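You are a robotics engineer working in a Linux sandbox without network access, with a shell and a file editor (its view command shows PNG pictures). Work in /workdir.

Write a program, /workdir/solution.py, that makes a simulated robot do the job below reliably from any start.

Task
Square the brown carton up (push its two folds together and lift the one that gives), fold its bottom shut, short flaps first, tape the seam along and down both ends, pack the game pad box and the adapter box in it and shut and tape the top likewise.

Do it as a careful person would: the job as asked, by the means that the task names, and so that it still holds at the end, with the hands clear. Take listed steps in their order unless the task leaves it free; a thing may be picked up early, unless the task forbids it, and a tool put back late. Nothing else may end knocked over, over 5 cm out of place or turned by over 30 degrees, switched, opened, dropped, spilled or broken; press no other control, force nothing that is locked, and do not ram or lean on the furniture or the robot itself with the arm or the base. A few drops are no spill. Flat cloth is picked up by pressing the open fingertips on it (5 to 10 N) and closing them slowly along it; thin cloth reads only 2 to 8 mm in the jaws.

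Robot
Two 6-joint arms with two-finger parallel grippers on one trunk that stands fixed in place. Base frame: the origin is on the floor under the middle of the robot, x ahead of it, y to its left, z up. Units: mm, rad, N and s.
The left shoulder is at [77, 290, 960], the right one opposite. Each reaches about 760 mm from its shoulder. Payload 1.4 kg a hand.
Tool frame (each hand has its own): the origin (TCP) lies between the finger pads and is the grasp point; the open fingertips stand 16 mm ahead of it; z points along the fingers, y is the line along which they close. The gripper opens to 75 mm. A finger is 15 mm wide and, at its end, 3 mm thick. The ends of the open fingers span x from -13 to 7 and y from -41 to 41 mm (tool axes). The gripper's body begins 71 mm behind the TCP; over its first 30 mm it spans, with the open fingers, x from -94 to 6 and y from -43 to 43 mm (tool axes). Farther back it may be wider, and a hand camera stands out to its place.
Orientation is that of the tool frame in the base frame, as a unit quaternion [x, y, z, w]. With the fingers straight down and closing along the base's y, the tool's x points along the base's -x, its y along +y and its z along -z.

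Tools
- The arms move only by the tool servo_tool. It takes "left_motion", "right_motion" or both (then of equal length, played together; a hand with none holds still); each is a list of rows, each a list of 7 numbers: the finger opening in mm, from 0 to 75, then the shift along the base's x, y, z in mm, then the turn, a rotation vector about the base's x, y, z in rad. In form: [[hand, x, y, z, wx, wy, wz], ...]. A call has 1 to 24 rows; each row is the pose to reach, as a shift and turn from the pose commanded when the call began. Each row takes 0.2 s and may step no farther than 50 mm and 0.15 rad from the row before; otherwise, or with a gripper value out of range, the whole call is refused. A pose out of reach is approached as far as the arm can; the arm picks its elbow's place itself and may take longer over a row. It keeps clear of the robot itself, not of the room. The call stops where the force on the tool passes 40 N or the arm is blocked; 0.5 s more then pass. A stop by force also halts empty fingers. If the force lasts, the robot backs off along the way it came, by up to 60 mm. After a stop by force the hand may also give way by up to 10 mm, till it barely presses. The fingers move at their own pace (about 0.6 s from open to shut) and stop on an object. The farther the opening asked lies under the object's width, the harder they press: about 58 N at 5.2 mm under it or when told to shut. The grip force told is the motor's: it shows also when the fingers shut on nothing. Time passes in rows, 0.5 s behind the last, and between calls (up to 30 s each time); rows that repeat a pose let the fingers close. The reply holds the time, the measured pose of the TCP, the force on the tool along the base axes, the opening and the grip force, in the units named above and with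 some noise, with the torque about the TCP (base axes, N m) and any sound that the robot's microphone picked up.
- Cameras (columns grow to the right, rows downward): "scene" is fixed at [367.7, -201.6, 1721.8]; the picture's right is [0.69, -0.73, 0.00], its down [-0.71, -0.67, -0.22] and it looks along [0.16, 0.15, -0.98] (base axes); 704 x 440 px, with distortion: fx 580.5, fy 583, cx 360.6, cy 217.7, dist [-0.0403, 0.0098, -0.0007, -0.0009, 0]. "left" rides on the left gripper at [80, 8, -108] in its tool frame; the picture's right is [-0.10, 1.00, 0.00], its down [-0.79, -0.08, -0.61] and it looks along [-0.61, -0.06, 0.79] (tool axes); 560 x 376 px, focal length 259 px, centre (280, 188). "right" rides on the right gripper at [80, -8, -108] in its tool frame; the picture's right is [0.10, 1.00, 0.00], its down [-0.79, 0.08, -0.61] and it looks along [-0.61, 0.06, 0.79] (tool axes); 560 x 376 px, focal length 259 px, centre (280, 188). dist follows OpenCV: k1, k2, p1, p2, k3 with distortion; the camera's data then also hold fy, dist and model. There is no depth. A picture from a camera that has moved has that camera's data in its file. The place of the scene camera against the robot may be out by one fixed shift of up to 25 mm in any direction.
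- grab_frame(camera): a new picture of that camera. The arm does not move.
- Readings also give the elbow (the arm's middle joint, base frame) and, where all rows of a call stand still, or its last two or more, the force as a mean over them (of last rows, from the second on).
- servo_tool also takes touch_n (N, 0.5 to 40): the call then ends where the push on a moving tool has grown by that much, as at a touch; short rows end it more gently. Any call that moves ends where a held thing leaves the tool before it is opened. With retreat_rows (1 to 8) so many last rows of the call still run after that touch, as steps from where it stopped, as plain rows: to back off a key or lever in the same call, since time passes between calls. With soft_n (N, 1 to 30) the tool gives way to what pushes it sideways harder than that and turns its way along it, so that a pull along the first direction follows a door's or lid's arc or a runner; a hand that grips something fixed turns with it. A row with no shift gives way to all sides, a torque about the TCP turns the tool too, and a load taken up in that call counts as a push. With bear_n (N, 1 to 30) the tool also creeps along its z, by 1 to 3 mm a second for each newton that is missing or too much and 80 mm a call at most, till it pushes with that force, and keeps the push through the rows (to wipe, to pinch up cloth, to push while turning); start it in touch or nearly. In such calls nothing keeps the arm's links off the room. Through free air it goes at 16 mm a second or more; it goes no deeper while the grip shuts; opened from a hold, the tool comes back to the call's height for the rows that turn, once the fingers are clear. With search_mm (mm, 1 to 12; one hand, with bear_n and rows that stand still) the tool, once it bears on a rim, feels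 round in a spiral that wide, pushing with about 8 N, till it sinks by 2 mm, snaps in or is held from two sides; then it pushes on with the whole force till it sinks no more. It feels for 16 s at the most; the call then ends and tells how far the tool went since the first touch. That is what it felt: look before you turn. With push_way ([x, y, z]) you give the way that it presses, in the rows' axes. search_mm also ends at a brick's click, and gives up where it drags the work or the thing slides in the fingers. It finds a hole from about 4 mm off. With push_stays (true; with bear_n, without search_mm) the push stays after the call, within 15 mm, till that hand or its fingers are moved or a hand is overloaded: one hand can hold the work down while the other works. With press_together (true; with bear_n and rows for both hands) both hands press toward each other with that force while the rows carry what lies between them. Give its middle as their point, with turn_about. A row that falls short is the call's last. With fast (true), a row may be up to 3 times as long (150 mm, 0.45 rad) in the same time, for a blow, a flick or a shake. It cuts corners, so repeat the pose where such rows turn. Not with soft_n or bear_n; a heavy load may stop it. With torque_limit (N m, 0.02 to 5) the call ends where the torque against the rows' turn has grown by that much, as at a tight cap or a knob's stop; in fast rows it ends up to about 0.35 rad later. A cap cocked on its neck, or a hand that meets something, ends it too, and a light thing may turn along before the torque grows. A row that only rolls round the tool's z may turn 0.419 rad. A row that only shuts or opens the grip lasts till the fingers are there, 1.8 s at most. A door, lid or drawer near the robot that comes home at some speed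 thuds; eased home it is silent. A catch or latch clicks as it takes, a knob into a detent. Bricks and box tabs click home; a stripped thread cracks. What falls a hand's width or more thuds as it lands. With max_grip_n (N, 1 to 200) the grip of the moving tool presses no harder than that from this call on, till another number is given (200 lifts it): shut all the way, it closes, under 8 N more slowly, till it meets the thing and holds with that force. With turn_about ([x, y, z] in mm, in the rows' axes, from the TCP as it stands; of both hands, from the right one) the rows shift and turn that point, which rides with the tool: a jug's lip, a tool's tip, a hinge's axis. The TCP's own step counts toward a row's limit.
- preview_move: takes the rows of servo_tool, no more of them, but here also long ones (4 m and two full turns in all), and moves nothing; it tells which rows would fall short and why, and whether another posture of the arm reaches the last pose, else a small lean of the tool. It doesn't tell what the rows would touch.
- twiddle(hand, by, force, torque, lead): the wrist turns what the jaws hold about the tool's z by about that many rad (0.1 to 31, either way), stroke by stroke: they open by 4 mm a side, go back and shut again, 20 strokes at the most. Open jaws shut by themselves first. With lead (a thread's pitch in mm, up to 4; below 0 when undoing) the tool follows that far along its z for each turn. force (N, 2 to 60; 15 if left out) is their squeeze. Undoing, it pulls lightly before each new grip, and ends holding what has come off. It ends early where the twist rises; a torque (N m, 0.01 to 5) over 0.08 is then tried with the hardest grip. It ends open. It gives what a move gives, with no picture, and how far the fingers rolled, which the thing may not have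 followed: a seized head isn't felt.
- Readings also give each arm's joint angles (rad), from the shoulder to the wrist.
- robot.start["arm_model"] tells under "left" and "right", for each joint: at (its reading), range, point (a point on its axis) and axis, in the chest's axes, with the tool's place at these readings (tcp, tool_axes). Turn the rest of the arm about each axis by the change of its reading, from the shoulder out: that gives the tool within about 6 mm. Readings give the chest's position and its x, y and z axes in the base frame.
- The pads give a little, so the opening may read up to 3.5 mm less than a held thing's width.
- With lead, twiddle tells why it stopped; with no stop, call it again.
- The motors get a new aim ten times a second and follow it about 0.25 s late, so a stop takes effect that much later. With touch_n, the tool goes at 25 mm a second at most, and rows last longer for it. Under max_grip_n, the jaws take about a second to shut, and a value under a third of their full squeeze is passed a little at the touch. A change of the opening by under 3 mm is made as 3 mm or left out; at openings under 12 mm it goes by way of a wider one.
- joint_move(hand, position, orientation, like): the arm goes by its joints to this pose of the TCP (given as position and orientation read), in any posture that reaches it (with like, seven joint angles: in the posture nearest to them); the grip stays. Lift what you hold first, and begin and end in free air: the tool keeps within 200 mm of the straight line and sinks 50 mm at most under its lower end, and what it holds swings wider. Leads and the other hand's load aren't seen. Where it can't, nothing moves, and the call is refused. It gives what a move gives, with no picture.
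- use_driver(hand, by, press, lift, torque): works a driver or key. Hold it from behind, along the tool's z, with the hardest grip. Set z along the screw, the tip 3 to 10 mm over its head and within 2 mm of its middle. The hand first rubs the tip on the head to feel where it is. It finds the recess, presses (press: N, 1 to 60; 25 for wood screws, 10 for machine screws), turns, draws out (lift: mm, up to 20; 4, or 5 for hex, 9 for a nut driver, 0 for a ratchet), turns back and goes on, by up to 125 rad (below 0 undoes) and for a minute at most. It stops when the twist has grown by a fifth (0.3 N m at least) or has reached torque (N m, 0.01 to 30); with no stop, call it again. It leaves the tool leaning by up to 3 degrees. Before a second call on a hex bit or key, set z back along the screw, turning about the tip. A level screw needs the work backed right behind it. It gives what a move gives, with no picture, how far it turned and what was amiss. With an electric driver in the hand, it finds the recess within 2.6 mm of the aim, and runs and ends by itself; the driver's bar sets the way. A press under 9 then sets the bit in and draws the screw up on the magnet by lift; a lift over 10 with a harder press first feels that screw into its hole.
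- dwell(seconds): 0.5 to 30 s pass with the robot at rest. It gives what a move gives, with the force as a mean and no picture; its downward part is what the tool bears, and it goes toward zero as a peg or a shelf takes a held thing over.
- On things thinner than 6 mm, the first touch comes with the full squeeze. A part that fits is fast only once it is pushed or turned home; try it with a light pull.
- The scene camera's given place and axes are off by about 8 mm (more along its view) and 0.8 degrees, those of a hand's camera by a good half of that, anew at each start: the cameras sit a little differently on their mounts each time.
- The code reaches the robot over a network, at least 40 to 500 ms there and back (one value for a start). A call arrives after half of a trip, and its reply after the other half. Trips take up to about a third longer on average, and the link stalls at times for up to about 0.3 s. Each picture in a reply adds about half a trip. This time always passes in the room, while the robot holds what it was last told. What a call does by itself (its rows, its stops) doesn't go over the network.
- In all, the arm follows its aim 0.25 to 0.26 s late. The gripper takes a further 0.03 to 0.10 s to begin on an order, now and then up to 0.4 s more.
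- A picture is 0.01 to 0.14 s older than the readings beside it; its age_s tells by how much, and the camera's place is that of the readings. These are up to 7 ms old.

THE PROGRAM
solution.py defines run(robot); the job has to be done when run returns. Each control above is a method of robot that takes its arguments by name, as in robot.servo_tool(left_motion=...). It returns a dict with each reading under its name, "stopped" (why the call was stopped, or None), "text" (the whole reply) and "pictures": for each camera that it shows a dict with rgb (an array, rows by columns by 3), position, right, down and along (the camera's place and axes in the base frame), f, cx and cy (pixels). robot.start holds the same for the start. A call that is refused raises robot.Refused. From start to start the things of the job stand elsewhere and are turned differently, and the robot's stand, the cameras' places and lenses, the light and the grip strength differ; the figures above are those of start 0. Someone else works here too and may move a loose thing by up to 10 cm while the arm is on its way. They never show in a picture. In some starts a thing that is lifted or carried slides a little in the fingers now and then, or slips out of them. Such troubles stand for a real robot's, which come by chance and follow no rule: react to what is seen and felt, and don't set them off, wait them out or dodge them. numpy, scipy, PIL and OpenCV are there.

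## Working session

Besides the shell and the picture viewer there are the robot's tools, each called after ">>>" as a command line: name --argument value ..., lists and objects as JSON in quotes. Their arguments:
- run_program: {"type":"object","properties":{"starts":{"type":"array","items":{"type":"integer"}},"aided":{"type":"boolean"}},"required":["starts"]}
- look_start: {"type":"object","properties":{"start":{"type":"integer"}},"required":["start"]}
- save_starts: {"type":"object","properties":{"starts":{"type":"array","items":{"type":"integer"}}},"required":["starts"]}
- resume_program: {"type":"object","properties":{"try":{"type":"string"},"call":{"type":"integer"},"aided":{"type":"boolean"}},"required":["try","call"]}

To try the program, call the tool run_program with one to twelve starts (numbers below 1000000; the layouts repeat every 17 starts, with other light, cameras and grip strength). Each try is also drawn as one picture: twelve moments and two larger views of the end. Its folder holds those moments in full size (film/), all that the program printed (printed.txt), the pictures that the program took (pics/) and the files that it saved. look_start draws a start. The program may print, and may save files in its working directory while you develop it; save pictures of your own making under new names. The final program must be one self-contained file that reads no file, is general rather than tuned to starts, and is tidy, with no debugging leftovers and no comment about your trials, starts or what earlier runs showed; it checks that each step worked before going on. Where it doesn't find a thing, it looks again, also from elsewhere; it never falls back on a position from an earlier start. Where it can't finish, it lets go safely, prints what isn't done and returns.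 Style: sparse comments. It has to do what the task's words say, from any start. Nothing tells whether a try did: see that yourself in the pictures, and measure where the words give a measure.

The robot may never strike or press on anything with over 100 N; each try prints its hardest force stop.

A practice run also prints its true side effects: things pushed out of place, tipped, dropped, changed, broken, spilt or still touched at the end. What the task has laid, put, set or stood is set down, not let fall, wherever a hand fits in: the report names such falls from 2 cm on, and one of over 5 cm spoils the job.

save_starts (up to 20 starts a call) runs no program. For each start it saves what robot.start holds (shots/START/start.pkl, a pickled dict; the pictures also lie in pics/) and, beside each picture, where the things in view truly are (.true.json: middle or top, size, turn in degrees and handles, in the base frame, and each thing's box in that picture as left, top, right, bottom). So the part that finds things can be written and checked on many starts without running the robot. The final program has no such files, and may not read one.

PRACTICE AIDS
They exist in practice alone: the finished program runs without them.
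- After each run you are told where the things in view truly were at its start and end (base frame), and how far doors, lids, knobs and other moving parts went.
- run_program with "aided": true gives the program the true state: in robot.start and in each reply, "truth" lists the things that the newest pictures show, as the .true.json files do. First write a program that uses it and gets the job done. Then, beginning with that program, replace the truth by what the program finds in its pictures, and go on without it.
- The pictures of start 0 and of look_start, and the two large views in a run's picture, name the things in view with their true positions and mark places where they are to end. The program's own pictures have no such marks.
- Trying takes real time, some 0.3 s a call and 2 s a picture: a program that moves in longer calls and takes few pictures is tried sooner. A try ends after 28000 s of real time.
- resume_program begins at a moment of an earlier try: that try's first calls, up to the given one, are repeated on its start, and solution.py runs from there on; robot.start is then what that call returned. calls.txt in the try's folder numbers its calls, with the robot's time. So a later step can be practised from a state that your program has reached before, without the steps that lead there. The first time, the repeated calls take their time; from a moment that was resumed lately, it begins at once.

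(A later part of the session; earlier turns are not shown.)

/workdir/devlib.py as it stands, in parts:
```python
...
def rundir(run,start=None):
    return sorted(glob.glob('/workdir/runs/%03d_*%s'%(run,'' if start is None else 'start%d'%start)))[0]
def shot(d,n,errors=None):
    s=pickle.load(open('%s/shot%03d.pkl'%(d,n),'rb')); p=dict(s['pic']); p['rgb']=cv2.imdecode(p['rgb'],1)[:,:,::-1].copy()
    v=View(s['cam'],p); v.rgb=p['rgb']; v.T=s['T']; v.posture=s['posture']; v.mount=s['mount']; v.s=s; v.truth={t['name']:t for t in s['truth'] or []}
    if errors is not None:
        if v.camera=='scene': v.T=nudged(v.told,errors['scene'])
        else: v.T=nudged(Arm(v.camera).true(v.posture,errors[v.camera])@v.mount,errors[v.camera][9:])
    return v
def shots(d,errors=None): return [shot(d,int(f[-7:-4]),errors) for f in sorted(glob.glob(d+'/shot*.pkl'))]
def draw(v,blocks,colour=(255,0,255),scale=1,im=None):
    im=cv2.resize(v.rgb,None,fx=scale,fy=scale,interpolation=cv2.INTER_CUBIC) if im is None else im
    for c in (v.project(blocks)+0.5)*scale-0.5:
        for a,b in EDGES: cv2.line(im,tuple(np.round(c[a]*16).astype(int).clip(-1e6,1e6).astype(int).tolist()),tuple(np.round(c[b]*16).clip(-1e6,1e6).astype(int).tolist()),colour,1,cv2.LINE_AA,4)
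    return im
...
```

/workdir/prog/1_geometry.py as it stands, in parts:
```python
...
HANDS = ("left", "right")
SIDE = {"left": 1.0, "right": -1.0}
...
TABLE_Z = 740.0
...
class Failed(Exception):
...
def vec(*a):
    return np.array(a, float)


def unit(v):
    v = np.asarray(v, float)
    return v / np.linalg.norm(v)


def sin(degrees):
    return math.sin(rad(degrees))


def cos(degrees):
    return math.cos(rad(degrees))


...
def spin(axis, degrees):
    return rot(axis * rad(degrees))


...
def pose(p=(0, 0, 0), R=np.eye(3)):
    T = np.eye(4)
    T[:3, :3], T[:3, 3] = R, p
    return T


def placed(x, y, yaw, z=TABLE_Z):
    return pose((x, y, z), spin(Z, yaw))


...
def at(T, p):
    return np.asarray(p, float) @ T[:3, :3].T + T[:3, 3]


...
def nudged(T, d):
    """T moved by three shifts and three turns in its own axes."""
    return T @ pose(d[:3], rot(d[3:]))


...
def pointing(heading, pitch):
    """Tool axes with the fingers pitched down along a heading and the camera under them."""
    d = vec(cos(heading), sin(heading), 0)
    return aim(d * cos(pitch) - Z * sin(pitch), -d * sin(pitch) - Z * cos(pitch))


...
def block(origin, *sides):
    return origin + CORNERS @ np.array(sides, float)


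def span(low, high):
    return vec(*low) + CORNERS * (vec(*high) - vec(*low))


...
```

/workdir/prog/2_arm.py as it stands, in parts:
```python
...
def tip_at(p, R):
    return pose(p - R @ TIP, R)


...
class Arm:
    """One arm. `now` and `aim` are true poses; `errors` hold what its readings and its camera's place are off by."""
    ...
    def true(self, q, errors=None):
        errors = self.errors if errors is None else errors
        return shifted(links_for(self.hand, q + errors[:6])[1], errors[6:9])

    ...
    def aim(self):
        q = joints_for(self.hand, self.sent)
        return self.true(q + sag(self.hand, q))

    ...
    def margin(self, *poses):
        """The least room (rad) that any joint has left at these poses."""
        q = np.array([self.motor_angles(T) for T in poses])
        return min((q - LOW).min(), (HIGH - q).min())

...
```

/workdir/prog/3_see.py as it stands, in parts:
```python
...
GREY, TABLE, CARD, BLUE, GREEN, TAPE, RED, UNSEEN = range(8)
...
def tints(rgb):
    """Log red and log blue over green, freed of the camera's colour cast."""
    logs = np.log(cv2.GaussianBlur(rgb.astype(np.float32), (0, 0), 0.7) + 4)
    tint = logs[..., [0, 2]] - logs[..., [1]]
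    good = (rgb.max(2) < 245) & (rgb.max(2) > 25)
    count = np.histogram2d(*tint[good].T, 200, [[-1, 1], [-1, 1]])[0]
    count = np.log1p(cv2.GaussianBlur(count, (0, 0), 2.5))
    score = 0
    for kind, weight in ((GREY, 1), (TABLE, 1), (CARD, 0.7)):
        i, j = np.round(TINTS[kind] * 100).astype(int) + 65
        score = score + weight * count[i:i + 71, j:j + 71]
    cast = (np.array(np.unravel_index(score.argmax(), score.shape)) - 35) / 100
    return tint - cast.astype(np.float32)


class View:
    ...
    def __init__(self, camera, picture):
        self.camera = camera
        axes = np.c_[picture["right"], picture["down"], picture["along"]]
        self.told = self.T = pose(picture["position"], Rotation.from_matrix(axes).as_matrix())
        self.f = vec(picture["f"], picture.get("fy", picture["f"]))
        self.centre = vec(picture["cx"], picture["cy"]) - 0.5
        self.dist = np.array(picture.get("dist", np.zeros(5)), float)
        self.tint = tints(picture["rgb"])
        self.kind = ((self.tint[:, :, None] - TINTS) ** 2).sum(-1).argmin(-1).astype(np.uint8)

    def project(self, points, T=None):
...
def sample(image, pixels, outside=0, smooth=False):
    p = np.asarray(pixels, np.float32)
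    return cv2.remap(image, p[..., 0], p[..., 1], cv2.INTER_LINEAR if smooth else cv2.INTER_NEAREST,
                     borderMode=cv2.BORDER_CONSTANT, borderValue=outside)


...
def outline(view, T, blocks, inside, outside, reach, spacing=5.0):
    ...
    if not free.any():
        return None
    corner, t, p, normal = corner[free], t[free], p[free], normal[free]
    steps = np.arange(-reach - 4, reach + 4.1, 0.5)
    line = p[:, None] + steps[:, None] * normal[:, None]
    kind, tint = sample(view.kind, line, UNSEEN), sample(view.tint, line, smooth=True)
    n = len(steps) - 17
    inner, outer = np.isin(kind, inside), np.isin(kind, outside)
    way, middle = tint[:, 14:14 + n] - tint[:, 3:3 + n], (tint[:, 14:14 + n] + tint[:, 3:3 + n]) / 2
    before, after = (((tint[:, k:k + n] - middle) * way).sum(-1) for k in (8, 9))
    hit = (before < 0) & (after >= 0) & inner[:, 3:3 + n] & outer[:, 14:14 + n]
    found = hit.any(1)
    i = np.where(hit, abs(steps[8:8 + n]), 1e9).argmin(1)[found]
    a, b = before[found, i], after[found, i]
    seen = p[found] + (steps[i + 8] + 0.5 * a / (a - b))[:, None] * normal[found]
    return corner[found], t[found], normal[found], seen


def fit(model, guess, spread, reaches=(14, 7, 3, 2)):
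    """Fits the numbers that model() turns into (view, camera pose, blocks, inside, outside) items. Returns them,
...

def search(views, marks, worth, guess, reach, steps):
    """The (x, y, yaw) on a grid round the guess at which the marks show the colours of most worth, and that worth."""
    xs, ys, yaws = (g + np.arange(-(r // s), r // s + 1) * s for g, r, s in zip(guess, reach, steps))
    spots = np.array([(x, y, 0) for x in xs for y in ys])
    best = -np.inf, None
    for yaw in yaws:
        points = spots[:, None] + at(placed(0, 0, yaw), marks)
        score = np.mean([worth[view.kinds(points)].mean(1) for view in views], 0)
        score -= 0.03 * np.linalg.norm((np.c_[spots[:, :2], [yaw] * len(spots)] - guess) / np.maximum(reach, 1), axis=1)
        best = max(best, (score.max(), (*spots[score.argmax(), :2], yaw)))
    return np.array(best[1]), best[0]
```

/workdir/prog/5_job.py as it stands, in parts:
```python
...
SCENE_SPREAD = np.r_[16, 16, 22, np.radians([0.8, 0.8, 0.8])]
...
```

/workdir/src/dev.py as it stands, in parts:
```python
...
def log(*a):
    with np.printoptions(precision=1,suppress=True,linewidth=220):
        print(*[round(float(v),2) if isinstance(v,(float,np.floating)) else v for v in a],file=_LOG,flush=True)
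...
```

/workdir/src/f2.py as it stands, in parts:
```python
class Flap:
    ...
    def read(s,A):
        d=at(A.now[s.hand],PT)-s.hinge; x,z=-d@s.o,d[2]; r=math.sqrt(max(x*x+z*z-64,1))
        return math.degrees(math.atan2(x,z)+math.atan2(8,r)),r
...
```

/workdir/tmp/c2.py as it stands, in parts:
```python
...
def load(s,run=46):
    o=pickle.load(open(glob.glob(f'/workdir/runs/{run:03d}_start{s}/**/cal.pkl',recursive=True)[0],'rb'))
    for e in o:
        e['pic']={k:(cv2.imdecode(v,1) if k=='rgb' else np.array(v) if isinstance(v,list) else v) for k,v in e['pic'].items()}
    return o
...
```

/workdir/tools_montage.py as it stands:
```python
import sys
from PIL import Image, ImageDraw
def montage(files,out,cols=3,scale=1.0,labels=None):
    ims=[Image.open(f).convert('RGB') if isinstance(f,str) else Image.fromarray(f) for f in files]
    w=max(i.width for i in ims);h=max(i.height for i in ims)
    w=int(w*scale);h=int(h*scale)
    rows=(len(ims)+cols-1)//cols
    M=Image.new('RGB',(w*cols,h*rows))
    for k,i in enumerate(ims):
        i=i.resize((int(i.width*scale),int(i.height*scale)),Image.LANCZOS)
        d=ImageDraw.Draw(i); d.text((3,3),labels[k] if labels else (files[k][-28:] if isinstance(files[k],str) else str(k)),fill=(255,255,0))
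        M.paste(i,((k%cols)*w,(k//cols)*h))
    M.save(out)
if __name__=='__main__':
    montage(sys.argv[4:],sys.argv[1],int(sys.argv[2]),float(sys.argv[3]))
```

View /workdir/tmp/a.png

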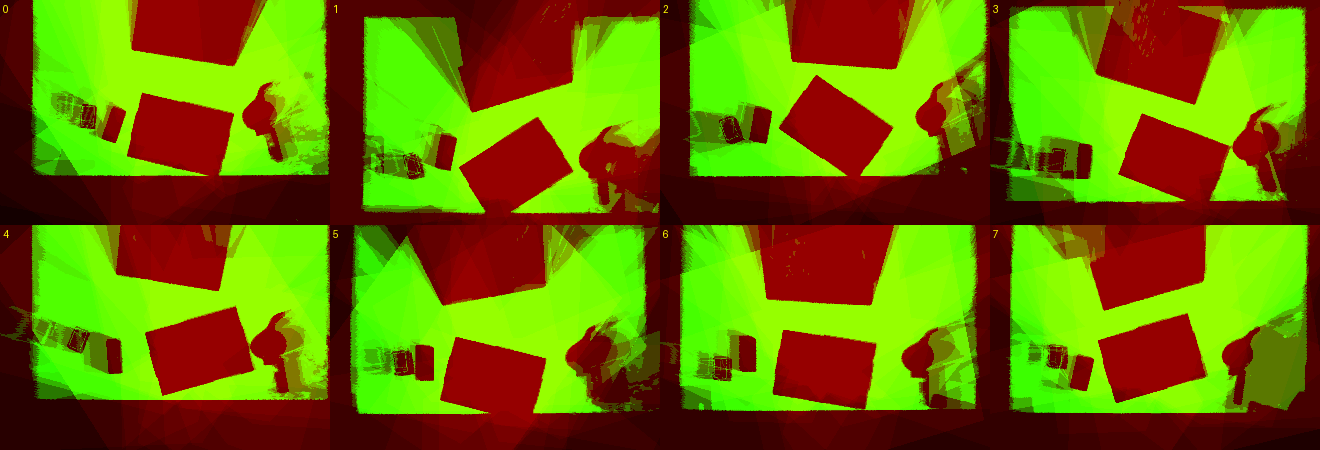

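```bash
cd /workdir; ./p <<'E'
def disc(x,y,r,low,high,n=10):
    h=r*math.tan(math.pi/2/n)
    return np.array([at(pose((x,y,0),spin(Z,180*k/n)),span((-r,-h,low),(r,h,high))) for k in range(n)])
for s in (36,41,44,47):
    d=rundir(53,s); e=pickle.load(open(d+'/errors.pkl','rb')); V=shots(d,e)
    T={}
    for v in V: T.update(v.truth)
    sh=e['place'][:2]-np.array(T['brown carton']['centre'][:2])
    for name,col in (('game pad box',BLUE),('adapter box',GREEN)):
        t=T[name]; g=np.r_[np.array(t['centre'][:2])+sh,t['yaw']+90]; size=t['size']
        def model(p):
            P=placed(*p[:3]); b=at(P,span((-size[1]/2,-size[0]/2,0),(size[1]/2,size[0]/2,size[2])))[None]
            l=at(P,span((-p[3],-p[4],size[2]),(p[3],p[4],size[2]+.2)))[None]
            return [i for v in V[21:26] for i in ((v,v.T,b,[col],[TABLE]),(v,v.T,l,[GREY],[col,TABLE]))]
        p,u,m=fit(model,np.r_[g,size[1]/2-8,size[0]/2-6],[10,10,5,5,5],(10,7,3,2))
        log(s,name,size,p[:3]-g,p[3:],u,m)
    t=T['red tape gun']; g=np.r_[np.array(t['centre'][:2])+sh,t['yaw']]
    def parts(p):
        P=placed(*p[:3],769)
        return (at(P,span((p[3],-18-p[4],-p[5]),(p[6],-18+p[4],p[5]))[None]),at(P,disc(36.5,8.5,p[7],-p[8],p[8])),at(P,disc(36.5,8.5,p[9],p[10]-.2,p[10])),at(P,disc(p[11],p[12],p[13],-p[14],p[14],4)))
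    def model(p):
        a,b,c,r=parts(p)
        return [i for v in V[21:22]+V[26:] for i in ((v,v.T,a,[RED],[TABLE]),(v,v.T,b,[TAPE,CARD],[TABLE]),(v,v.T,c,[RED],[TAPE,CARD]),(v,v.T,r,[GREY],[TABLE]))]
    p,u,m=fit(model,np.r_[g,-153,12,17,-28,54,24,37,24,141.5,-50.5,12,25],[10,10,5]+[4]*12,(10,7,3,2))
    log(s,'gun',t['size'],p[:3]-g,p[3:],m.reshape(-1,4).sum(0))
ims=[]
for v in (V[28],V[29]):
    im=draw(v,np.concatenate(parts(p)),scale=1.3); ims+=[im,cv2.resize(PAL[v.kind],None,fx=1.3,fy=1.3,interpolation=0)]
montage(ims,'tmp/a.png',2,1)
E
```

```text
36 game pad box [56.0, 135.0, 40.0] [-6.9  1.9 -0.1] [56.7 22.6] [0.4 0.2 0.2 0.6 0.2] [  5  18  23  56  28  54  77 130  31  22]
36 adapter box [55.0, 90.0, 50.0] [-5.1  0.1 -0.3] [35.7 22. ] [0.2 0.2 0.4 0.3 0.2] [  4  12  12  37  34  38   0   0  39 111]
36 gun [307.0, 125.0, 58.0] [0.9 2.6 0.6] [-151.4    9.5   16.   -26.4   53.1   26.2   35.7   27.2  137.6  -52.5   10.6   25.2] [ 56 195 301  41]
41 game pad box [56.0, 135.0, 40.0] [-2.9  0.7 -0.2] [53.8 22.8] [0.2 0.1 0.2 0.3 0.2] [ 28  21  66  89  17  31  80 142   9   0]
41 adapter box [55.0, 90.0, 50.0] [-3.6 -1.6 -1. ] [36.5 21.7] [0.5 0.3 0.6 0.6 0.3] [12 22 36 59  3  0  0  0 27 32]
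41 gun [307.0, 125.0, 58.0] [0.7 1.1 0.1] [-152.5   12.    12.   -24.1   54.    23.3   36.7   22.6  139.2  -50.8   11.    24.2] [143 171 262  24]
44 game pad box [56.0, 135.0, 40.0] [-2.8 -0.5 -0.4] [53.5 23.6] [0.2 0.2 0.2 0.2 0.2] [31 53 37 72 54 66 61 90  9 42]
44 adapter box [55.0, 90.0, 50.0] [-1.3 -0.  -0.6] [35.7 22.4] [0.2 0.1 0.4 0.3 0.2] [ 21  15  17  54  32   0   0   0  69 126]
44 gun [307.0, 125.0, 58.0] [ 0.3  3.7 -0.2] [-152.1   12.1   10.   -23.7   53.6   21.1   36.1   20.6  139.6  -49.4   10.6   22.2] [134 198 265  18]
47 game pad box [56.0, 135.0, 40.0] [-3.2 -0.7 -0.3] [53.9 23.4] [0.3 0.2 0.2 0.3 0.2] [18 44 53 93 59 95 19 70 20 55]
47 adapter box [55.0, 90.0, 50.0] [-2.9 -2.7 -0. ] [36.  22.3] [0.2 0.2 0.4 0.2 0.2] [ 8 31 45 81 31 41 17 53 30 49]
47 gun [307.0, 125.0, 58.0] [2.1 3.2 0.3] [-150.    10.8   13.2  -28.    53.5   24.3   35.7   23.7  137.9  -50.7   11.5   24.3] [154 214 281  31]
```

View /workdir/tmp/a.png

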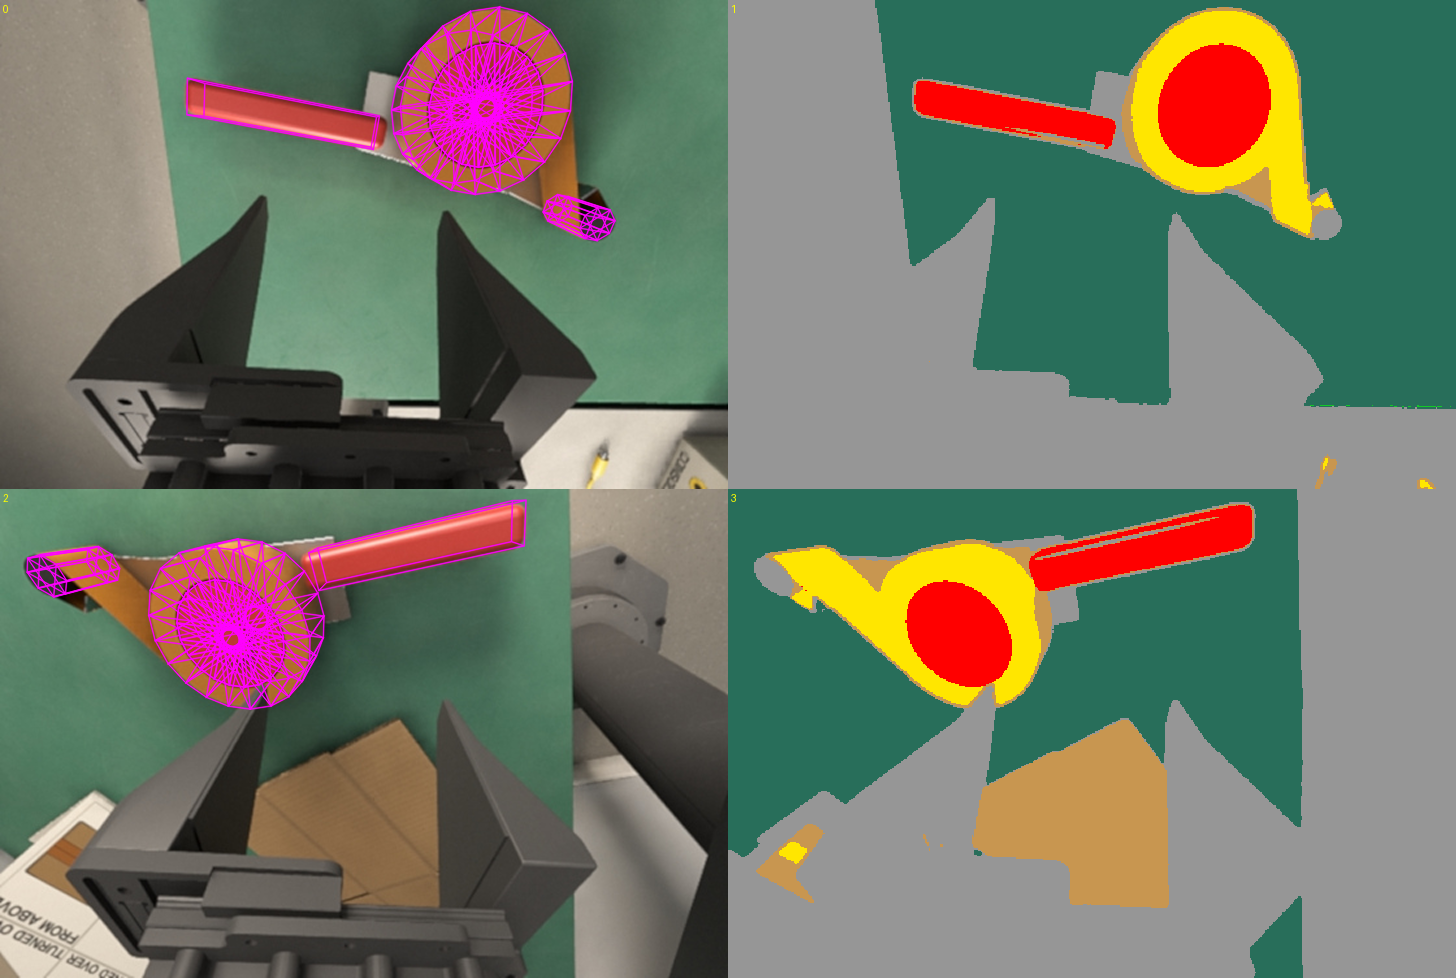

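```bash
cd /workdir; ./p <<'E'
ims=[]
for s in (35,36,38,39,41,42,44,47):
    d=rundir(53,s); e=pickle.load(open(d+'/errors.pkl','rb')); V=[shot(d,n,e) for n in (21,25)]
    for v in V:
        t=[x for x in (V[0].truth,V[1].truth) if 'adapter box' in x][0]['adapter box']
        c=v.project(np.array(t['centre'])).astype(int); r=40 if v.camera=='scene' else 80
        f=lambda a:cv2.resize(cv2.getRectSubPix(a,(2*r,2*r),(float(c[0]),float(c[1]))),(160,160),interpolation=0)
        ims+=[f(v.rgb),f(PAL[v.kind])]
montage(ims,'tmp/a.png',8,1)
E
```

```text
(no output)
```

View /workdir/tmp/a.png

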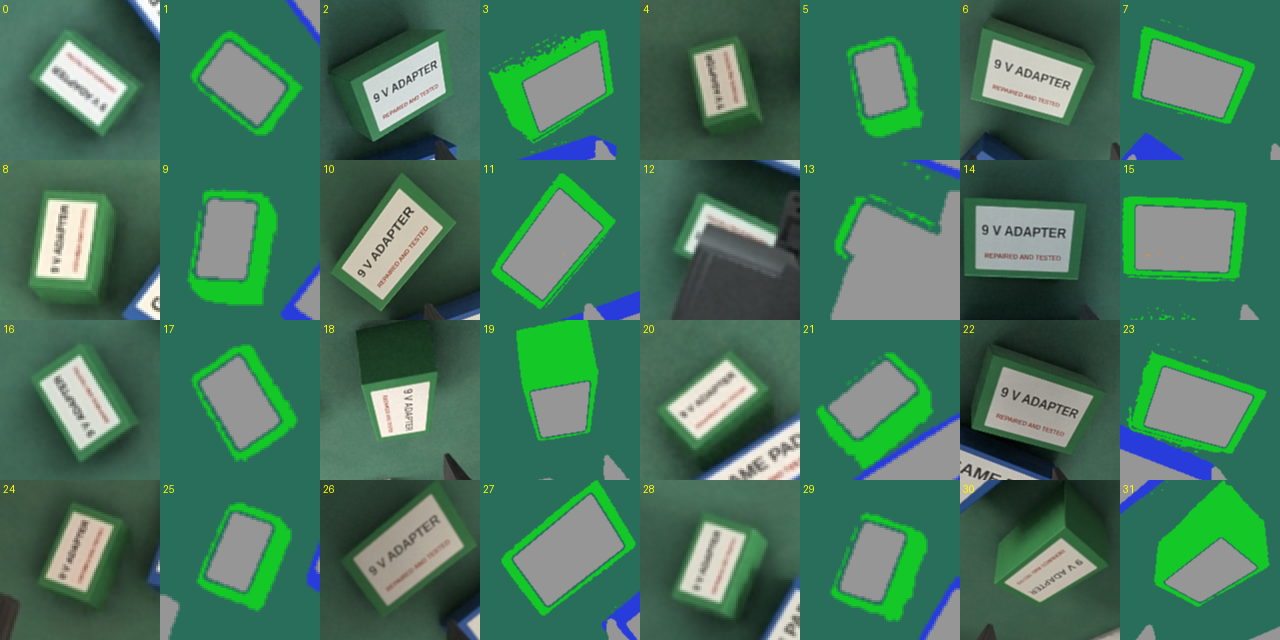

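```bash
cd /workdir; python3 - <<'E'
s=open('prog/3_see.py').read()
i=s.index('def search(')
s=s[:i]+'''def search(views, marks, guess, reach, steps):
    """The (x, y, yaw) on a grid round the guess at which the marks show their colours best, and how well."""
    xs, ys, yaws = (g + np.arange(-(r // s), r // s + 1) * s for g, r, s in zip(guess, reach, steps))
    spots, each = np.array([(x, y, 0) for x in xs for y in ys]), np.arange(len(marks))
    best = -np.inf, None, None
    for yaw in yaws:
        points = spots[:, None] + at(placed(0, 0, yaw), marks[:, :3])
        worth = np.array([marks[each, 3 + view.kinds(points)].mean(1) for view in views])
        away = np.linalg.norm((np.c_[spots[:, :2], [yaw] * len(spots)] - guess) / np.maximum(reach, 1), axis=1)
        score = worth.mean(0) - 0.02 * away
        k = score.argmax()
        best = max(best, (score[k], worth[:, k].max(), (*spots[k, :2], yaw)))
    return np.array(best[2]), best[1]


def marks_on(blocks, count, *colours):
    """Points on the blocks, each with what it is worth to see it in each kind of colour."""
    chosen = np.array(blocks)[np.arange(count) % len(blocks)]
    share = 0.5 + 0.47 * np.sin(np.random.default_rng(0).uniform(-1.6, 1.6, (count, 1, 3)))
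    worth = np.full(8, -0.4)
    worth[[TABLE, GREY, UNSEEN]] = -1, 0, 0
    worth[list(colours)] = 1
    return np.c_[chosen[:, 0] + (share @ (chosen[:, [4, 2, 1]] - chosen[:, :1]))[:, 0], np.tile(worth, (count, 1))]


class TableMap:
    """Where the table's top has been seen, in cells of 4 mm."""
    XS, YS = np.arange(60, 1100, 4.0), np.arange(-860, 640, 4.0)

    def __init__(self, views):
        cells = np.stack(np.meshgrid(self.XS, self.YS, TABLE_Z), -1)[:, :, 0]
        self.bare = sum((view.kinds(cells) == TABLE).astype(int) for view in views) >= 2
        xs, ys = self.XS[self.bare.sum(0) > 60], self.YS[self.bare.sum(1) > 45]
        if not len(xs) or not len(ys):
            raise Failed("the table is not to be seen")
        self.near, self.right, self.left = xs[0], ys[0], ys[-1]

    def kinds(self, points):
        return sample(np.where(self.bare, TABLE, GREY).astype(np.uint8), (points[..., :2] - (self.XS[0], self.YS[0])) / 4)
'''
open('prog/3_see.py','w').write(s)
E
cat > prog/4_things.py <<'E'


# ---------------------------------------------------------------- things

def disc(x, y, radius, low, high, count=10):
    half = radius * math.tan(math.pi / 2 / count)
    return np.array([at(placed(x, y, 180 * k / count, 0), span((-radius, -half, low), (radius, half, high)))
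                     for k in range(count)])


class Thing:
    """Stands at `place` (x, y, yaw); `shape` holds further numbers of its looks, known to within `doubt`."""
    shape = doubt = np.zeros(0)

    def __init__(self, name, place):
        self.name, self.place, self.on_table = name, vec(*place), True

    @property
    def T(self):
        return placed(*self.place)

    def blocks(self):
        return at(self.T, self.hull())

    def locate(self, views, reach=(130, 130, 30)):
        """Looks for it round its last place. Returns whether it is there."""
        marks = self.marks()
        place, _ = search(views, marks, self.place, reach, (10, 10, 6))
        place, worth = search(views, marks, place, (8, 8, 6), (4, 4, 2))

        def model(p):
            return [(view, view.T, at(placed(*p[:3]), blocks), inside, outside)
                    for blocks, inside, outside in self.parts(p[3:]) for view in views]

        p, unsure, matches = fit(model, np.r_[place, self.shape], np.r_[12, 12, 6, self.doubt])
        found = worth > 0.45 and matches.sum() >= 25 and unsure[:3].max() < 2
        log('   locate', self.name, [v.camera for v in views], found, p, 'worth', worth, 'unsure', unsure, matches.sum())
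        if found:
            self.place, self.shape = p[:3], p[3:]
        return found


class Box(Thing):
    def __init__(self, name, place, size, colour):
        super().__init__(name, place)
        self.size, self.colour = vec(*size), colour

    def top(self, low, high):
        return span((*low, 1), (*high, 1.005)) * self.size

    def hull(self):
        return span((-0.5, -0.5, 0), (0.5, 0.5, 1))[None] * self.size

    def parts(self, shape):
        return [(self.hull(), [self.colour], [TABLE, CARD]),
                (self.top((-0.4, -0.41), (0.4, 0.41))[None], [GREY], [self.colour, TABLE])]

    def marks(self):
        ends = [self.top((0.42 * s, -0.5), (0.49 * s, 0.5)) for s in (-1, 1)]
        return np.vstack([marks_on(ends, 30, self.colour), marks_on([self.top((-0.37, -0.36), (0.37, 0.36))], 20, GREY)])


class Gun(Thing):
    """The tape gun on its side: x runs from the handle to the head, and the roller lays tape toward -y."""
    ROLLER, MIDDLE, WEIGHT = vec(140, -50.5, 29), vec(8, -8, 29), 4.6
    HANDLE = span((-152, -29.5, 15), (-26, -6.5, 43))[None]

    def hull(self):
        return np.concatenate([[span((-153, -30, 0), (0, -6, 46)), span((70, -63, 0), (153, -10, 56))],
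                               disc(36.5, 8.5, 54, 0, 58, 4)])

    def parts(self, shape):
        return [(self.HANDLE, [RED], [TABLE]), (disc(36.5, 8.5, 53.5, 5, 53), [TAPE, CARD], [TABLE]),
                (disc(36.5, 8.5, 36, 52.8, 53), [RED], [TAPE, CARD]), (disc(139, -51, 11.5, 5, 53, 4), [GREY], [TABLE])]

    def marks(self):
        ring = [at(placed(36.5, 8.5, yaw, 0), span((39, -6, 52), (51, 6, 53))) for yaw in range(0, 360, 20)]
        return np.vstack([marks_on(self.HANDLE, 24, RED), marks_on(disc(36.5, 8.5, 32, 52, 53), 20, RED),
                          marks_on(ring, 18, TAPE)])


class Leaflet(Thing):
    """The standing card behind the work, about the middle of its front edge."""

    def hull(self):
        return np.array([block(vec(0, -210, 0), vec(96, 0, 265), 420 * Y, vec(150, 0, -54))])

    def marks(self):
        before = [span((-20, -205, 0), (-2, 205, 0))] + [span((0, 213 * s, 0), (25, 235 * s, 0)) for s in (-1, 1)]
        return np.vstack([marks_on(before[:1] * 3 + before, 60, TABLE),
                          marks_on([span((2, -205, 0), (20, 205, 0)), span((2, -205, 0), (150, 205, 0))], 60, GREY)])


def carton_panels(square=90.0, up=(0, 0, 0, 0), down=0):
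    """Walls and flaps about the tube's middle; the upper flaps' angles in the order -x, -y, +x, +y."""
    c, s = 80 * cos(square), 80 * sin(square)
    folds = [vec(-s, 110 + c, 0), vec(-s, c - 110, 0), vec(s, -110 - c, 0), vec(s, 110 - c, 0)]
    panels = []
    for k in range(4):
        a, b, half = folds[k], folds[(k + 1) % 4], (51, 47)[k % 2]
        e = unit(b - a)
        n, over = vec(e[1], -e[0], 0), 3 * (k % 2) * e
        panels.append(block(a - over - half * Z, b - a + 2 * over, 3 * n, 2 * half * Z))
        for end, angle in ((Z, up[k]), (-Z, down)):
            face = n * cos(angle) + end * sin(angle)
            panels.append(block(a + 3 * e + 1.5 * (n - face) + half * end, b - a - 6 * e, 3 * face,
                                80 * (end * cos(angle) - n * sin(angle))))
    return np.array(panels)


LYING, ON_LEGS, UPRIGHT = range(3)
NEAR, RIGHT, FAR, LEFT = 1, 2, 3, 4


class Carton(Thing):
    """Its shape is the angle of its walls and those of the four upper flaps. Lying, it is placed by the middle of
    the wall that it lies on, and the tube runs along x; standing, its seam runs along y."""

    def __init__(self, place):
        super().__init__("carton", place)
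        self.stance, self.shape, self.doubt = LYING, vec(2, 0, 0, 0, 0), vec(0.1, 0.1, 0.1, 0.1, 0.1)

    def panels(self, shape):
        if self.stance == LYING:
            return at(pose((0, -80 * cos(shape[0]), 3 + 80 * sin(shape[0])), np.c_[Z, Y, -X]), carton_panels(shape[0]))
        return carton_panels(shape[0], shape[1:], 90 * (self.stance == UPRIGHT)) + (self.height - 47) * Z

    @property
    def height(self):
        return 99.5 if self.stance == UPRIGHT else 178.0

    @property
    def mouth(self):
        """The middle of the mouth, level with the creases of the short flaps."""
        return placed(*self.place, TABLE_Z + self.height)

    def hull(self):
        return self.panels(self.shape)

    def parts(self, shape):
        return [(self.panels(shape), [CARD, TAPE], [TABLE])]

    def marks(self):
        return marks_on(self.hull(), 120, CARD, TAPE)
E
./p <<'E'
import time
for s in (35,36,38,39,41,42,44,47):
    d=rundir(53,s); e=pickle.load(open(d+'/errors.pkl','rb')); V=shots(d,e)
    T={}
    for v in V: T.update(v.truth)
    sh=e['place'][:2]-np.array(T['brown carton']['centre'][:2]); t0=time.time()
    m=TableMap(V[:22]); L=Leaflet('l',(680,-130,0)); p,w=search([m],L.marks(),L.place,(160,160,28),(8,8,3))
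    t=T['leaflet']; tr=at(placed(*(t['centre'][:2]+sh),t['yaw']+90),(-96.5,0,0))
    out=[m.near,m.left,m.right,p-np.r_[tr[:2],t['yaw']+90],w]
    import devlib; devlib.log=lambda *a:None
    for th,n,dy in ((Box('g',(440,170,0),(135,56,40),BLUE),'game pad box',90),(Box('a',(440,230,0),(90,55,50),GREEN),'adapter box',90),(Gun('gun',(430,-490,0)),'red tape gun',0)):
        ok=th.locate([V[21]],(200,170,42)); t=T[n]
        out+=[ok,th.place-np.r_[t['centre'][:2]+sh,t['yaw']+dy] if ok else '']
    log(s,*out,time.time()-t0)
E
```

```text
35 296.0 424.0 -752.0 [ 1.1 13.6  0. ] 0.97 True [-0.5 -1.8  0.6] False  True [-0.3  4.9  0.2] 0.4
36 148.0 424.0 -784.0 [-2.3 -1.9  1. ] 0.96 True [-1.2 -3.3 -0.2] True [-0.3 -5.7 -0.2] True [-0.4  4.9 -0.4] 0.42
38 296.0 436.0 -744.0 [-0.9  9.4 -2. ] 0.96 True [-1.2 -3.   0.2] True [-0.5 -3.2 -0.1] True [-2.1  5.7  1. ] 0.41
39 192.0 480.0 -704.0 [-1.7  3.7 -1. ] 0.97 True [-0.1 -2.6  0.6] True [ 0.5 -4.9  0.8] False  0.43
41 300.0 428.0 -760.0 [-0.4  5.5  0. ] 0.97 True [-0.1 -2.5  0. ] True [-0.6 -4.8  0.4] True [-1.1  4.7  0.2] 0.41
42 244.0 472.0 -700.0 [-3.8  8.8 -1. ] 0.95 True [-1.6 -3.1  0.1] True [-1.5 -4.1  0.1] False  0.39
44 256.0 476.0 -704.0 [-1.9 -2.9  0. ] 0.98 True [-0.8 -3.6 -0.7] True [-0.  -4.   0.2] True [0.3 4.8 0.3] 0.4
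47 248.0 476.0 -708.0 [-3.9 -1.1 -1. ] 0.97 True [ 0.9 -4.  -0.4] True [ 0.5 -5.4 -0.3] True [-0.4  5.3  0.6] 0.41
```

```bash
cd /workdir; python3 - <<'E'
s=open('prog/3_see.py').read()
s=s.replace('''    """Log red and log blue over green, freed of the camera's colour cast."""
    logs = np.log(cv2.GaussianBlur(rgb.astype(np.float32), (0, 0), 0.7) + 4)
''','''    """Log red and log blue over green, freed of the camera's colour cast, and the green itself."""
    logs = np.log(cv2.GaussianBlur(rgb.astype(np.float32), (0, 0), 0.7) + 4)
''')
s=s.replace("    return tint - cast.astype(np.float32)\n","    return tint - cast.astype(np.float32), np.exp(logs[..., 1])\n")
s=s.replace('self.tint = tints(picture["rgb"])','self.tint, self.light = tints(picture["rgb"])')
s=s.replace('''    way, middle = tint[:, 14:14 + n] - tint[:, 3:3 + n], (tint[:, 14:14 + n] + tint[:, 3:3 + n]) / 2
''','''    light = sample(view.light, line, 1, smooth=True)[..., None]
    colour = light * np.exp(tint)
    way = tint[:, 14:14 + n] - tint[:, 3:3 + n]
    middle = np.log((colour[:, 14:14 + n] + colour[:, 3:3 + n]) / (light[:, 14:14 + n] + light[:, 3:3 + n]))
''')
open('prog/3_see.py','w').write(s)
E
cat > w/recal.py <<'E'
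def recal(d,extra=False):
    e=pickle.load(open(d+'/errors.pkl','rb')); V=shots(d,e); views=V[:22]
    parts={"scene": slice(3, 9), "left": slice(9, 24), "right": slice(24, 39)}
    c=Carton((0,0,0)); A={h:Arm(h) for h in HANDS}
    def cp(v,er): return nudged(v.told,er) if v.camera=='scene' else nudged(A[v.camera].true(v.posture,er)@v.mount,er[9:])
    def model(p):
        b=at(placed(*p[:3]),c.panels([p[39]]))*1
        b=at(placed(*p[:3]),c.panels([p[39]])*vec(1+p[40],1+p[41],1))
        return [(v,cp(v,p[parts[v.camera]]),b,[CARD],[TABLE]) for v in views]
    p,u,m=fit(model,np.r_[e['place'],np.zeros(6),Arm.USUAL,Arm.USUAL,2,0,0],np.r_[40,40,10,SCENE_SPREAD,Arm.SPREAD,Arm.SPREAD,(1,.02,.02) if extra else (1e-3,1e-6,1e-6)],(45,30,14,7,3,2,2))
    for v in V: v.T=cp(v,p[parts[v.camera]])
    return V,p,u,m
E
./p <<'E'
exec(open('w/recal.py').read())
import devlib; devlib.log=lambda *a:None
for s in (35,36,38,41,44,47):
  for extra in (0,1):
    V,p,u,m=recal(rundir(53,s),extra); T={}
    for v in V: T.update(v.truth)
    sh=p[:2]-np.array(T['brown carton']['centre'][:2]); out=[m.sum(),p[39:]*vec(1,262,386),u[39:]*vec(1,262,386),'z',p[[5,17,32]]]
    for th,n,dy,k in ((Box('g',(440,170,0),(135,56,40),BLUE),'game pad box',90,24),(Gun('gun',(430,-490,0)),'red tape gun',0,28)):
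      for v in (V[21],V[k]):
        ok=th.locate([v],(200,170,42)); t=T[n]
        out+=[th.place[:2]-np.r_[t['centre'][:2]+sh] if ok else '-']
    log(s,*out)
E
```

```text
35 3074 [ 2.  0. -0.] [0. 0. 0.] z [-8.9  0.1 -2.9] [-0.5 -0.7] [-0.5  1.1] [0.4 3.1] [-0.2  1.7]
35 3107 [ 2.  -0.7 -2.3] [0.2 0.6 0.9] z [-5.   0.6 -2.4] [-0.6 -1.4] [-0.7  0.6] [-0.1  5.3] [-0.3  2.7]
36 2612 [ 2.  0. -0.] [0. 0. 0.] z [-4.3 -4.6 -3.9] [-0.1 -1.4] [-5.1  1.2] [-1.1  2.4] [2.8 3.2]
36 2600 [ 2.3  2.2 -1. ] [0.2 0.8 1.2] z [-10.1  -4.   -4.2] [ 1.4 -0.6] [-3.7  1.2] [-2.5  2.2] [5.  3.5]
38 3213 [ 2.  0. -0.] [0. 0. 0.] z [-6.9 -8.4 -5.4] [-1.3 -1. ] [-3.4 -3.7] [-1.2  3.3] [-1.9  1.9]
38 3214 [ 2.1 -0.8 -2.6] [0.2 0.6 1. ] z [-1.5 -9.5 -4.2] [-1.2 -2. ] [-3.2 -3.4] [-0.7  5.1] [-2.6  2.7]
41 3276 [ 2.  0. -0.] [0. 0. 0.] z [ 0.5 -8.8  0.1] [-0.3 -0.8] [-3.2  1.1] [-0.2  3.3] [-0.9  2.2]
41 3377 [ 1.3 -0.9 -2.3] [0.2 0.8 1.1] z [ 4.5 -7.1 -0.7] [ 0. -2.] [-2.6  0.2] [-1.2  6.1] [-0.3  2.7]
44 3261 [ 2.  0. -0.] [0. 0. 0.] z [-10.   -5.1  -0.3] [-0.7 -1.7] [-1.9 -0.9] [0.3 2.6] [-0.1  2.9]
44 3332 [ 1.9  0.3 -0.8] [0.2 0.7 0.9] z [-8.4 -5.  -0.7] [-0.8 -1.5] [-2.9 -1. ] [-0.3  3.3] [-0.9  3.2]
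47 3557 [ 2.  0. -0.] [0. 0. 0.] z [-1.5 -7.3 -6.2] [ 0.2 -2.2] [-3.  -1.8] [0.  2.6] [1.6 3. ]
47 3600 [ 1.9 -1.  -3.2] [0.1 0.7 1. ] z [ 5.4 -5.6 -6.4] [ 0.3 -3.3] [-3.1 -2.4] [-1.   5.8] [1.4 4. ]
```

```bash
cd /workdir; cat > w/poses.py <<'E'
def pinch(crease, heading, pitch, side, out=56, twist=0):
    z = vec(cos(heading) * cos(pitch), sin(heading) * cos(pitch), -sin(pitch))
    return pose(crease - out * z, aim(z, side * vec(-sin(heading), cos(heading), 0)) @ spin(Y, twist))
def short(C,h,a,off=0,r=55):
    o=Y*SIDE[h]; along=Z*cos(a)-o*sin(a); n=o*cos(a)+Z*sin(a)
    return C@tip_at(110*o+along*r+n*(6+off),pointing(-90*SIDE[h],np.interp(a,[0,90,135],[42,50,62])))
def vee(h,B,pivot,skew=16,w=68,out=0,dz=-21):
    s=SIDE[h]; corner=vec(83*s,113*s,dz); b=unit(vec(s,s,0))
    d=spin(Z,skew*s)@-b; y=np.cross(Z,d); y=y*np.sign(y@vec(s,-s,0))
    mid=corner-w/2*vec(y[0],-y[1],0)
    z=d*cos(pivot)-Z*sin(pivot)
    return B@tip_at(mid+b*out,aim(z,np.cross(np.cross(z,-Z),z)))
def rolled(c,kap,th): return pose(c,spin(Z,kap)@spin(Y,th)@spin(Z,36.3))@pose((0,0,21))
R,L=Arm('right'),Arm('left')
f2=lambda a:' '.join('%5.2f'%v for v in a)
E
./p <<'E'
exec(open('w/poses.py').read())
print('stand-up end margin; cols tw 0,15,25,35')
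for x,y in ((400,-185),(430,-185),(460,-185),(430,-120),(460,-220)):
    out=[]
    for hd in (0,20,40):
        row=[]
        for tw in (0,15,25,35):
            Ts=[]
            for phi,lift in ((50,20),(70,20),(83,12),(87,0)):
                C=pose((x,y,740+131*sin(phi)+83*cos(phi)+lift),spin(Z,hd)@spin(Y,phi))
                Ts.append(pinch(at(C,(-51,0,81.5)),hd,phi+3,-1,54,tw))
            row.append(R.margin(*Ts))
        out.append(f2(row))
    print(x,y,' | '.join(out))
print('stand-up start; x, yaw; cols tw')
for x in (390,420,460):
    print(x,' | '.join(f2([R.margin(*[pinch(vec(x-51,-190,904.5),yw,10,-1,o,tw) for o in (54,104)]) for tw in (0,15,25,35)]) for yw in (-15,0,15)))
print('short flaps; cols yaw -15..45')
for top in (918,839.5):
  for x,y in ((400,-85),(465,-85),(400,-180),(465,-180)):
    print(top,x,y,' | '.join(f2([A.margin(*[short(placed(x,y,yw,top),A.hand,a,o) for a,o in ((0,45),(0,0),(90,0),(150,0))]) for yw in (-15,0,15,30,45)]) for A in (L,R)))
print('near pinch; cols yaw -50..70')
for x,y in ((400,-85),(465,-85),(430,-185)):
  for side,tw in ((-1,-3),(-1,-15),(1,3),(1,15),(1,-12)):
    print(x,y,side,tw,f2([R.margin(*[pinch(at(placed(x,y,yw,922+dz),(-81.5,0,0)),yw,90,side,56,tw) for dz in (0,50)]) for yw in range(-50,71,15)]))
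print('vee; cols k0 0,9,18,27')
for x in (400,465):
    print(x,' | '.join(f2([A.margin(*[vee(A.hand,rolled((x,-85,850),k,0),p,out=o) for o in (0,40)]) for k in (0,9,18,27)]) for A,p in ((L,35),(R,38),(R,50))))
    print(x,' | '.join(f2([A.margin(vee(A.hand,rolled((x,-85,z),k,th),(pl,pr)[A is R])) for th,k,z,pl,pr in [(0,10,900,30,32),(30,10,925,22,20),(60,10,932,0,0),(90,5,930,-20,-22),(120,0,915,-25,-25),(150,-8,890,-30,-30),(180,-10,835,-38,-40),(180,-10,812,-45,-45)]]) for A in (L,R)))
E
```

```text
stand-up end margin; cols tw 0,15,25,35
400 -185 -0.14 -0.38 -0.53 -0.69 | -0.09 -0.09 -0.10 -0.14 | -0.02  0.12  0.19  0.24
430 -185 -0.44 -0.73 -0.91 -1.10 | -0.34 -0.31 -0.31 -0.33 | -0.15  0.04  0.14  0.21
460 -185 -1.04 -1.33 -1.52 -1.71 | -0.82 -0.73 -0.69 -0.66 | -0.43 -0.10  0.05  0.16
430 -120 -0.97 -1.43 -1.73 -2.00 | -0.85 -0.95 -1.02 -1.11 | -0.54 -0.30 -0.21 -0.10
460 -220 -0.82 -1.02 -1.16 -1.30 | -0.57 -0.39 -0.33 -0.31 | -0.30  0.04  0.17  0.29
stand-up start; x, yaw; cols tw
390  0.16  0.02 -0.16 -0.29 | -0.01  0.16  0.12 -0.04 | -0.39 -0.06  0.09  0.12
420  0.13  0.13 -0.10 -0.29 |  0.01  0.13  0.13  0.07 | -0.28 -0.10  0.08  0.10
460  0.21  0.14  0.04 -0.26 |  0.02  0.23  0.12  0.11 | -0.23 -0.07  0.06  0.20
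short flaps; cols yaw -15..45
918 400 -85  0.13  0.62  0.92  0.86  0.82 |  0.40  0.06 -0.32 -1.07 -2.25
918 465 -85 -0.46  0.47  0.77  0.91  0.96 |  0.41 -0.04 -0.85 -2.35 -5.73
918 400 -180  0.13  0.57  0.78  0.87  0.85 |  0.04 -0.24 -0.65 -1.37 -2.43
918 465 -180 -1.09 -0.23  0.35  0.53  0.56 |  0.06 -0.40 -1.27 -2.76 -5.90
839.5 400 -85  0.43  0.75  0.83  0.61  0.57 |  0.63  0.25 -0.04 -0.58 -1.58
839.5 465 -85  0.13  0.74  0.88  0.83  0.72 |  0.68  0.26 -0.32 -1.66 -3.30
839.5 400 -180  0.44  0.76  0.95  0.85  0.87 |  0.17 -0.09 -0.30 -0.90 -1.77
839.5 465 -180 -0.63  0.25  0.58  0.72  0.74 |  0.29 -0.06 -0.79 -2.09 -5.14
near pinch; cols yaw -50..70
400 -85 -1 -3 -0.35 -0.17 -0.09 -0.04 -0.02 -0.01 -0.02 -0.03 -0.24
400 -85 -1 -15  0.14  0.18  0.19  0.16  0.09  0.01 -0.08 -0.18 -0.33
400 -85 1 3 -1.00 -0.86 -0.53 -0.19  0.03  0.00 -0.03 -0.08 -0.14
400 -85 1 15 -1.00 -0.84 -0.48 -0.11  0.14  0.03 -0.08 -0.21 -0.37
400 -85 1 -12 -1.01 -0.89 -0.60 -0.30 -0.14 -0.06  0.01  0.07  0.11
465 -85 -1 -3 -1.11 -0.66 -0.39 -0.20 -0.14 -0.11 -0.11 -0.12 -0.32
465 -85 -1 -15 -0.13  0.03  0.06  0.04 -0.02 -0.11 -0.21 -0.34 -0.49
465 -85 1 3 -1.05 -0.74 -0.42 -0.09 -0.05 -0.09 -0.16 -0.29 -0.54
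465 -85 1 15 -1.05 -0.72 -0.38 -0.02  0.06 -0.08 -0.26 -0.60 -0.96
465 -85 1 -12 -1.05 -0.78 -0.50 -0.32 -0.22 -0.14 -0.07 -0.02 -0.01
430 -185 -1 -3 -0.11 -0.05 -0.01  0.00  0.00 -0.01 -0.02 -0.24 -0.57
430 -185 -1 -15  0.21  0.20  0.17  0.11  0.02 -0.07 -0.16 -0.34 -0.64
430 -185 1 3 -0.86 -0.53 -0.19  0.04  0.01 -0.02 -0.06 -0.11 -0.19
430 -185 1 15 -0.84 -0.49 -0.11  0.14  0.04 -0.07 -0.18 -0.32 -0.53
430 -185 1 -12 -0.89 -0.61 -0.31 -0.12 -0.05  0.02  0.08  0.13  0.14
vee; cols k0 0,9,18,27
400  0.71  0.67  0.51  0.41 |  0.68  0.64  0.48  0.27 |  0.84  0.79  0.60  0.42
400  0.72  0.55  0.52  0.38  0.46  0.53  0.53  0.49 |  0.55  0.37  0.31  0.38  0.53  0.63  0.44  0.56
465  0.68  0.80  0.76  0.63 |  0.69  0.64  0.51  0.23 |  0.90  0.80  0.57  0.32
465  0.83  0.51  0.47  0.52  0.50  0.53  0.39  0.45 |  0.55  0.24  0.19  0.39  0.53  0.54  0.26  0.38
```

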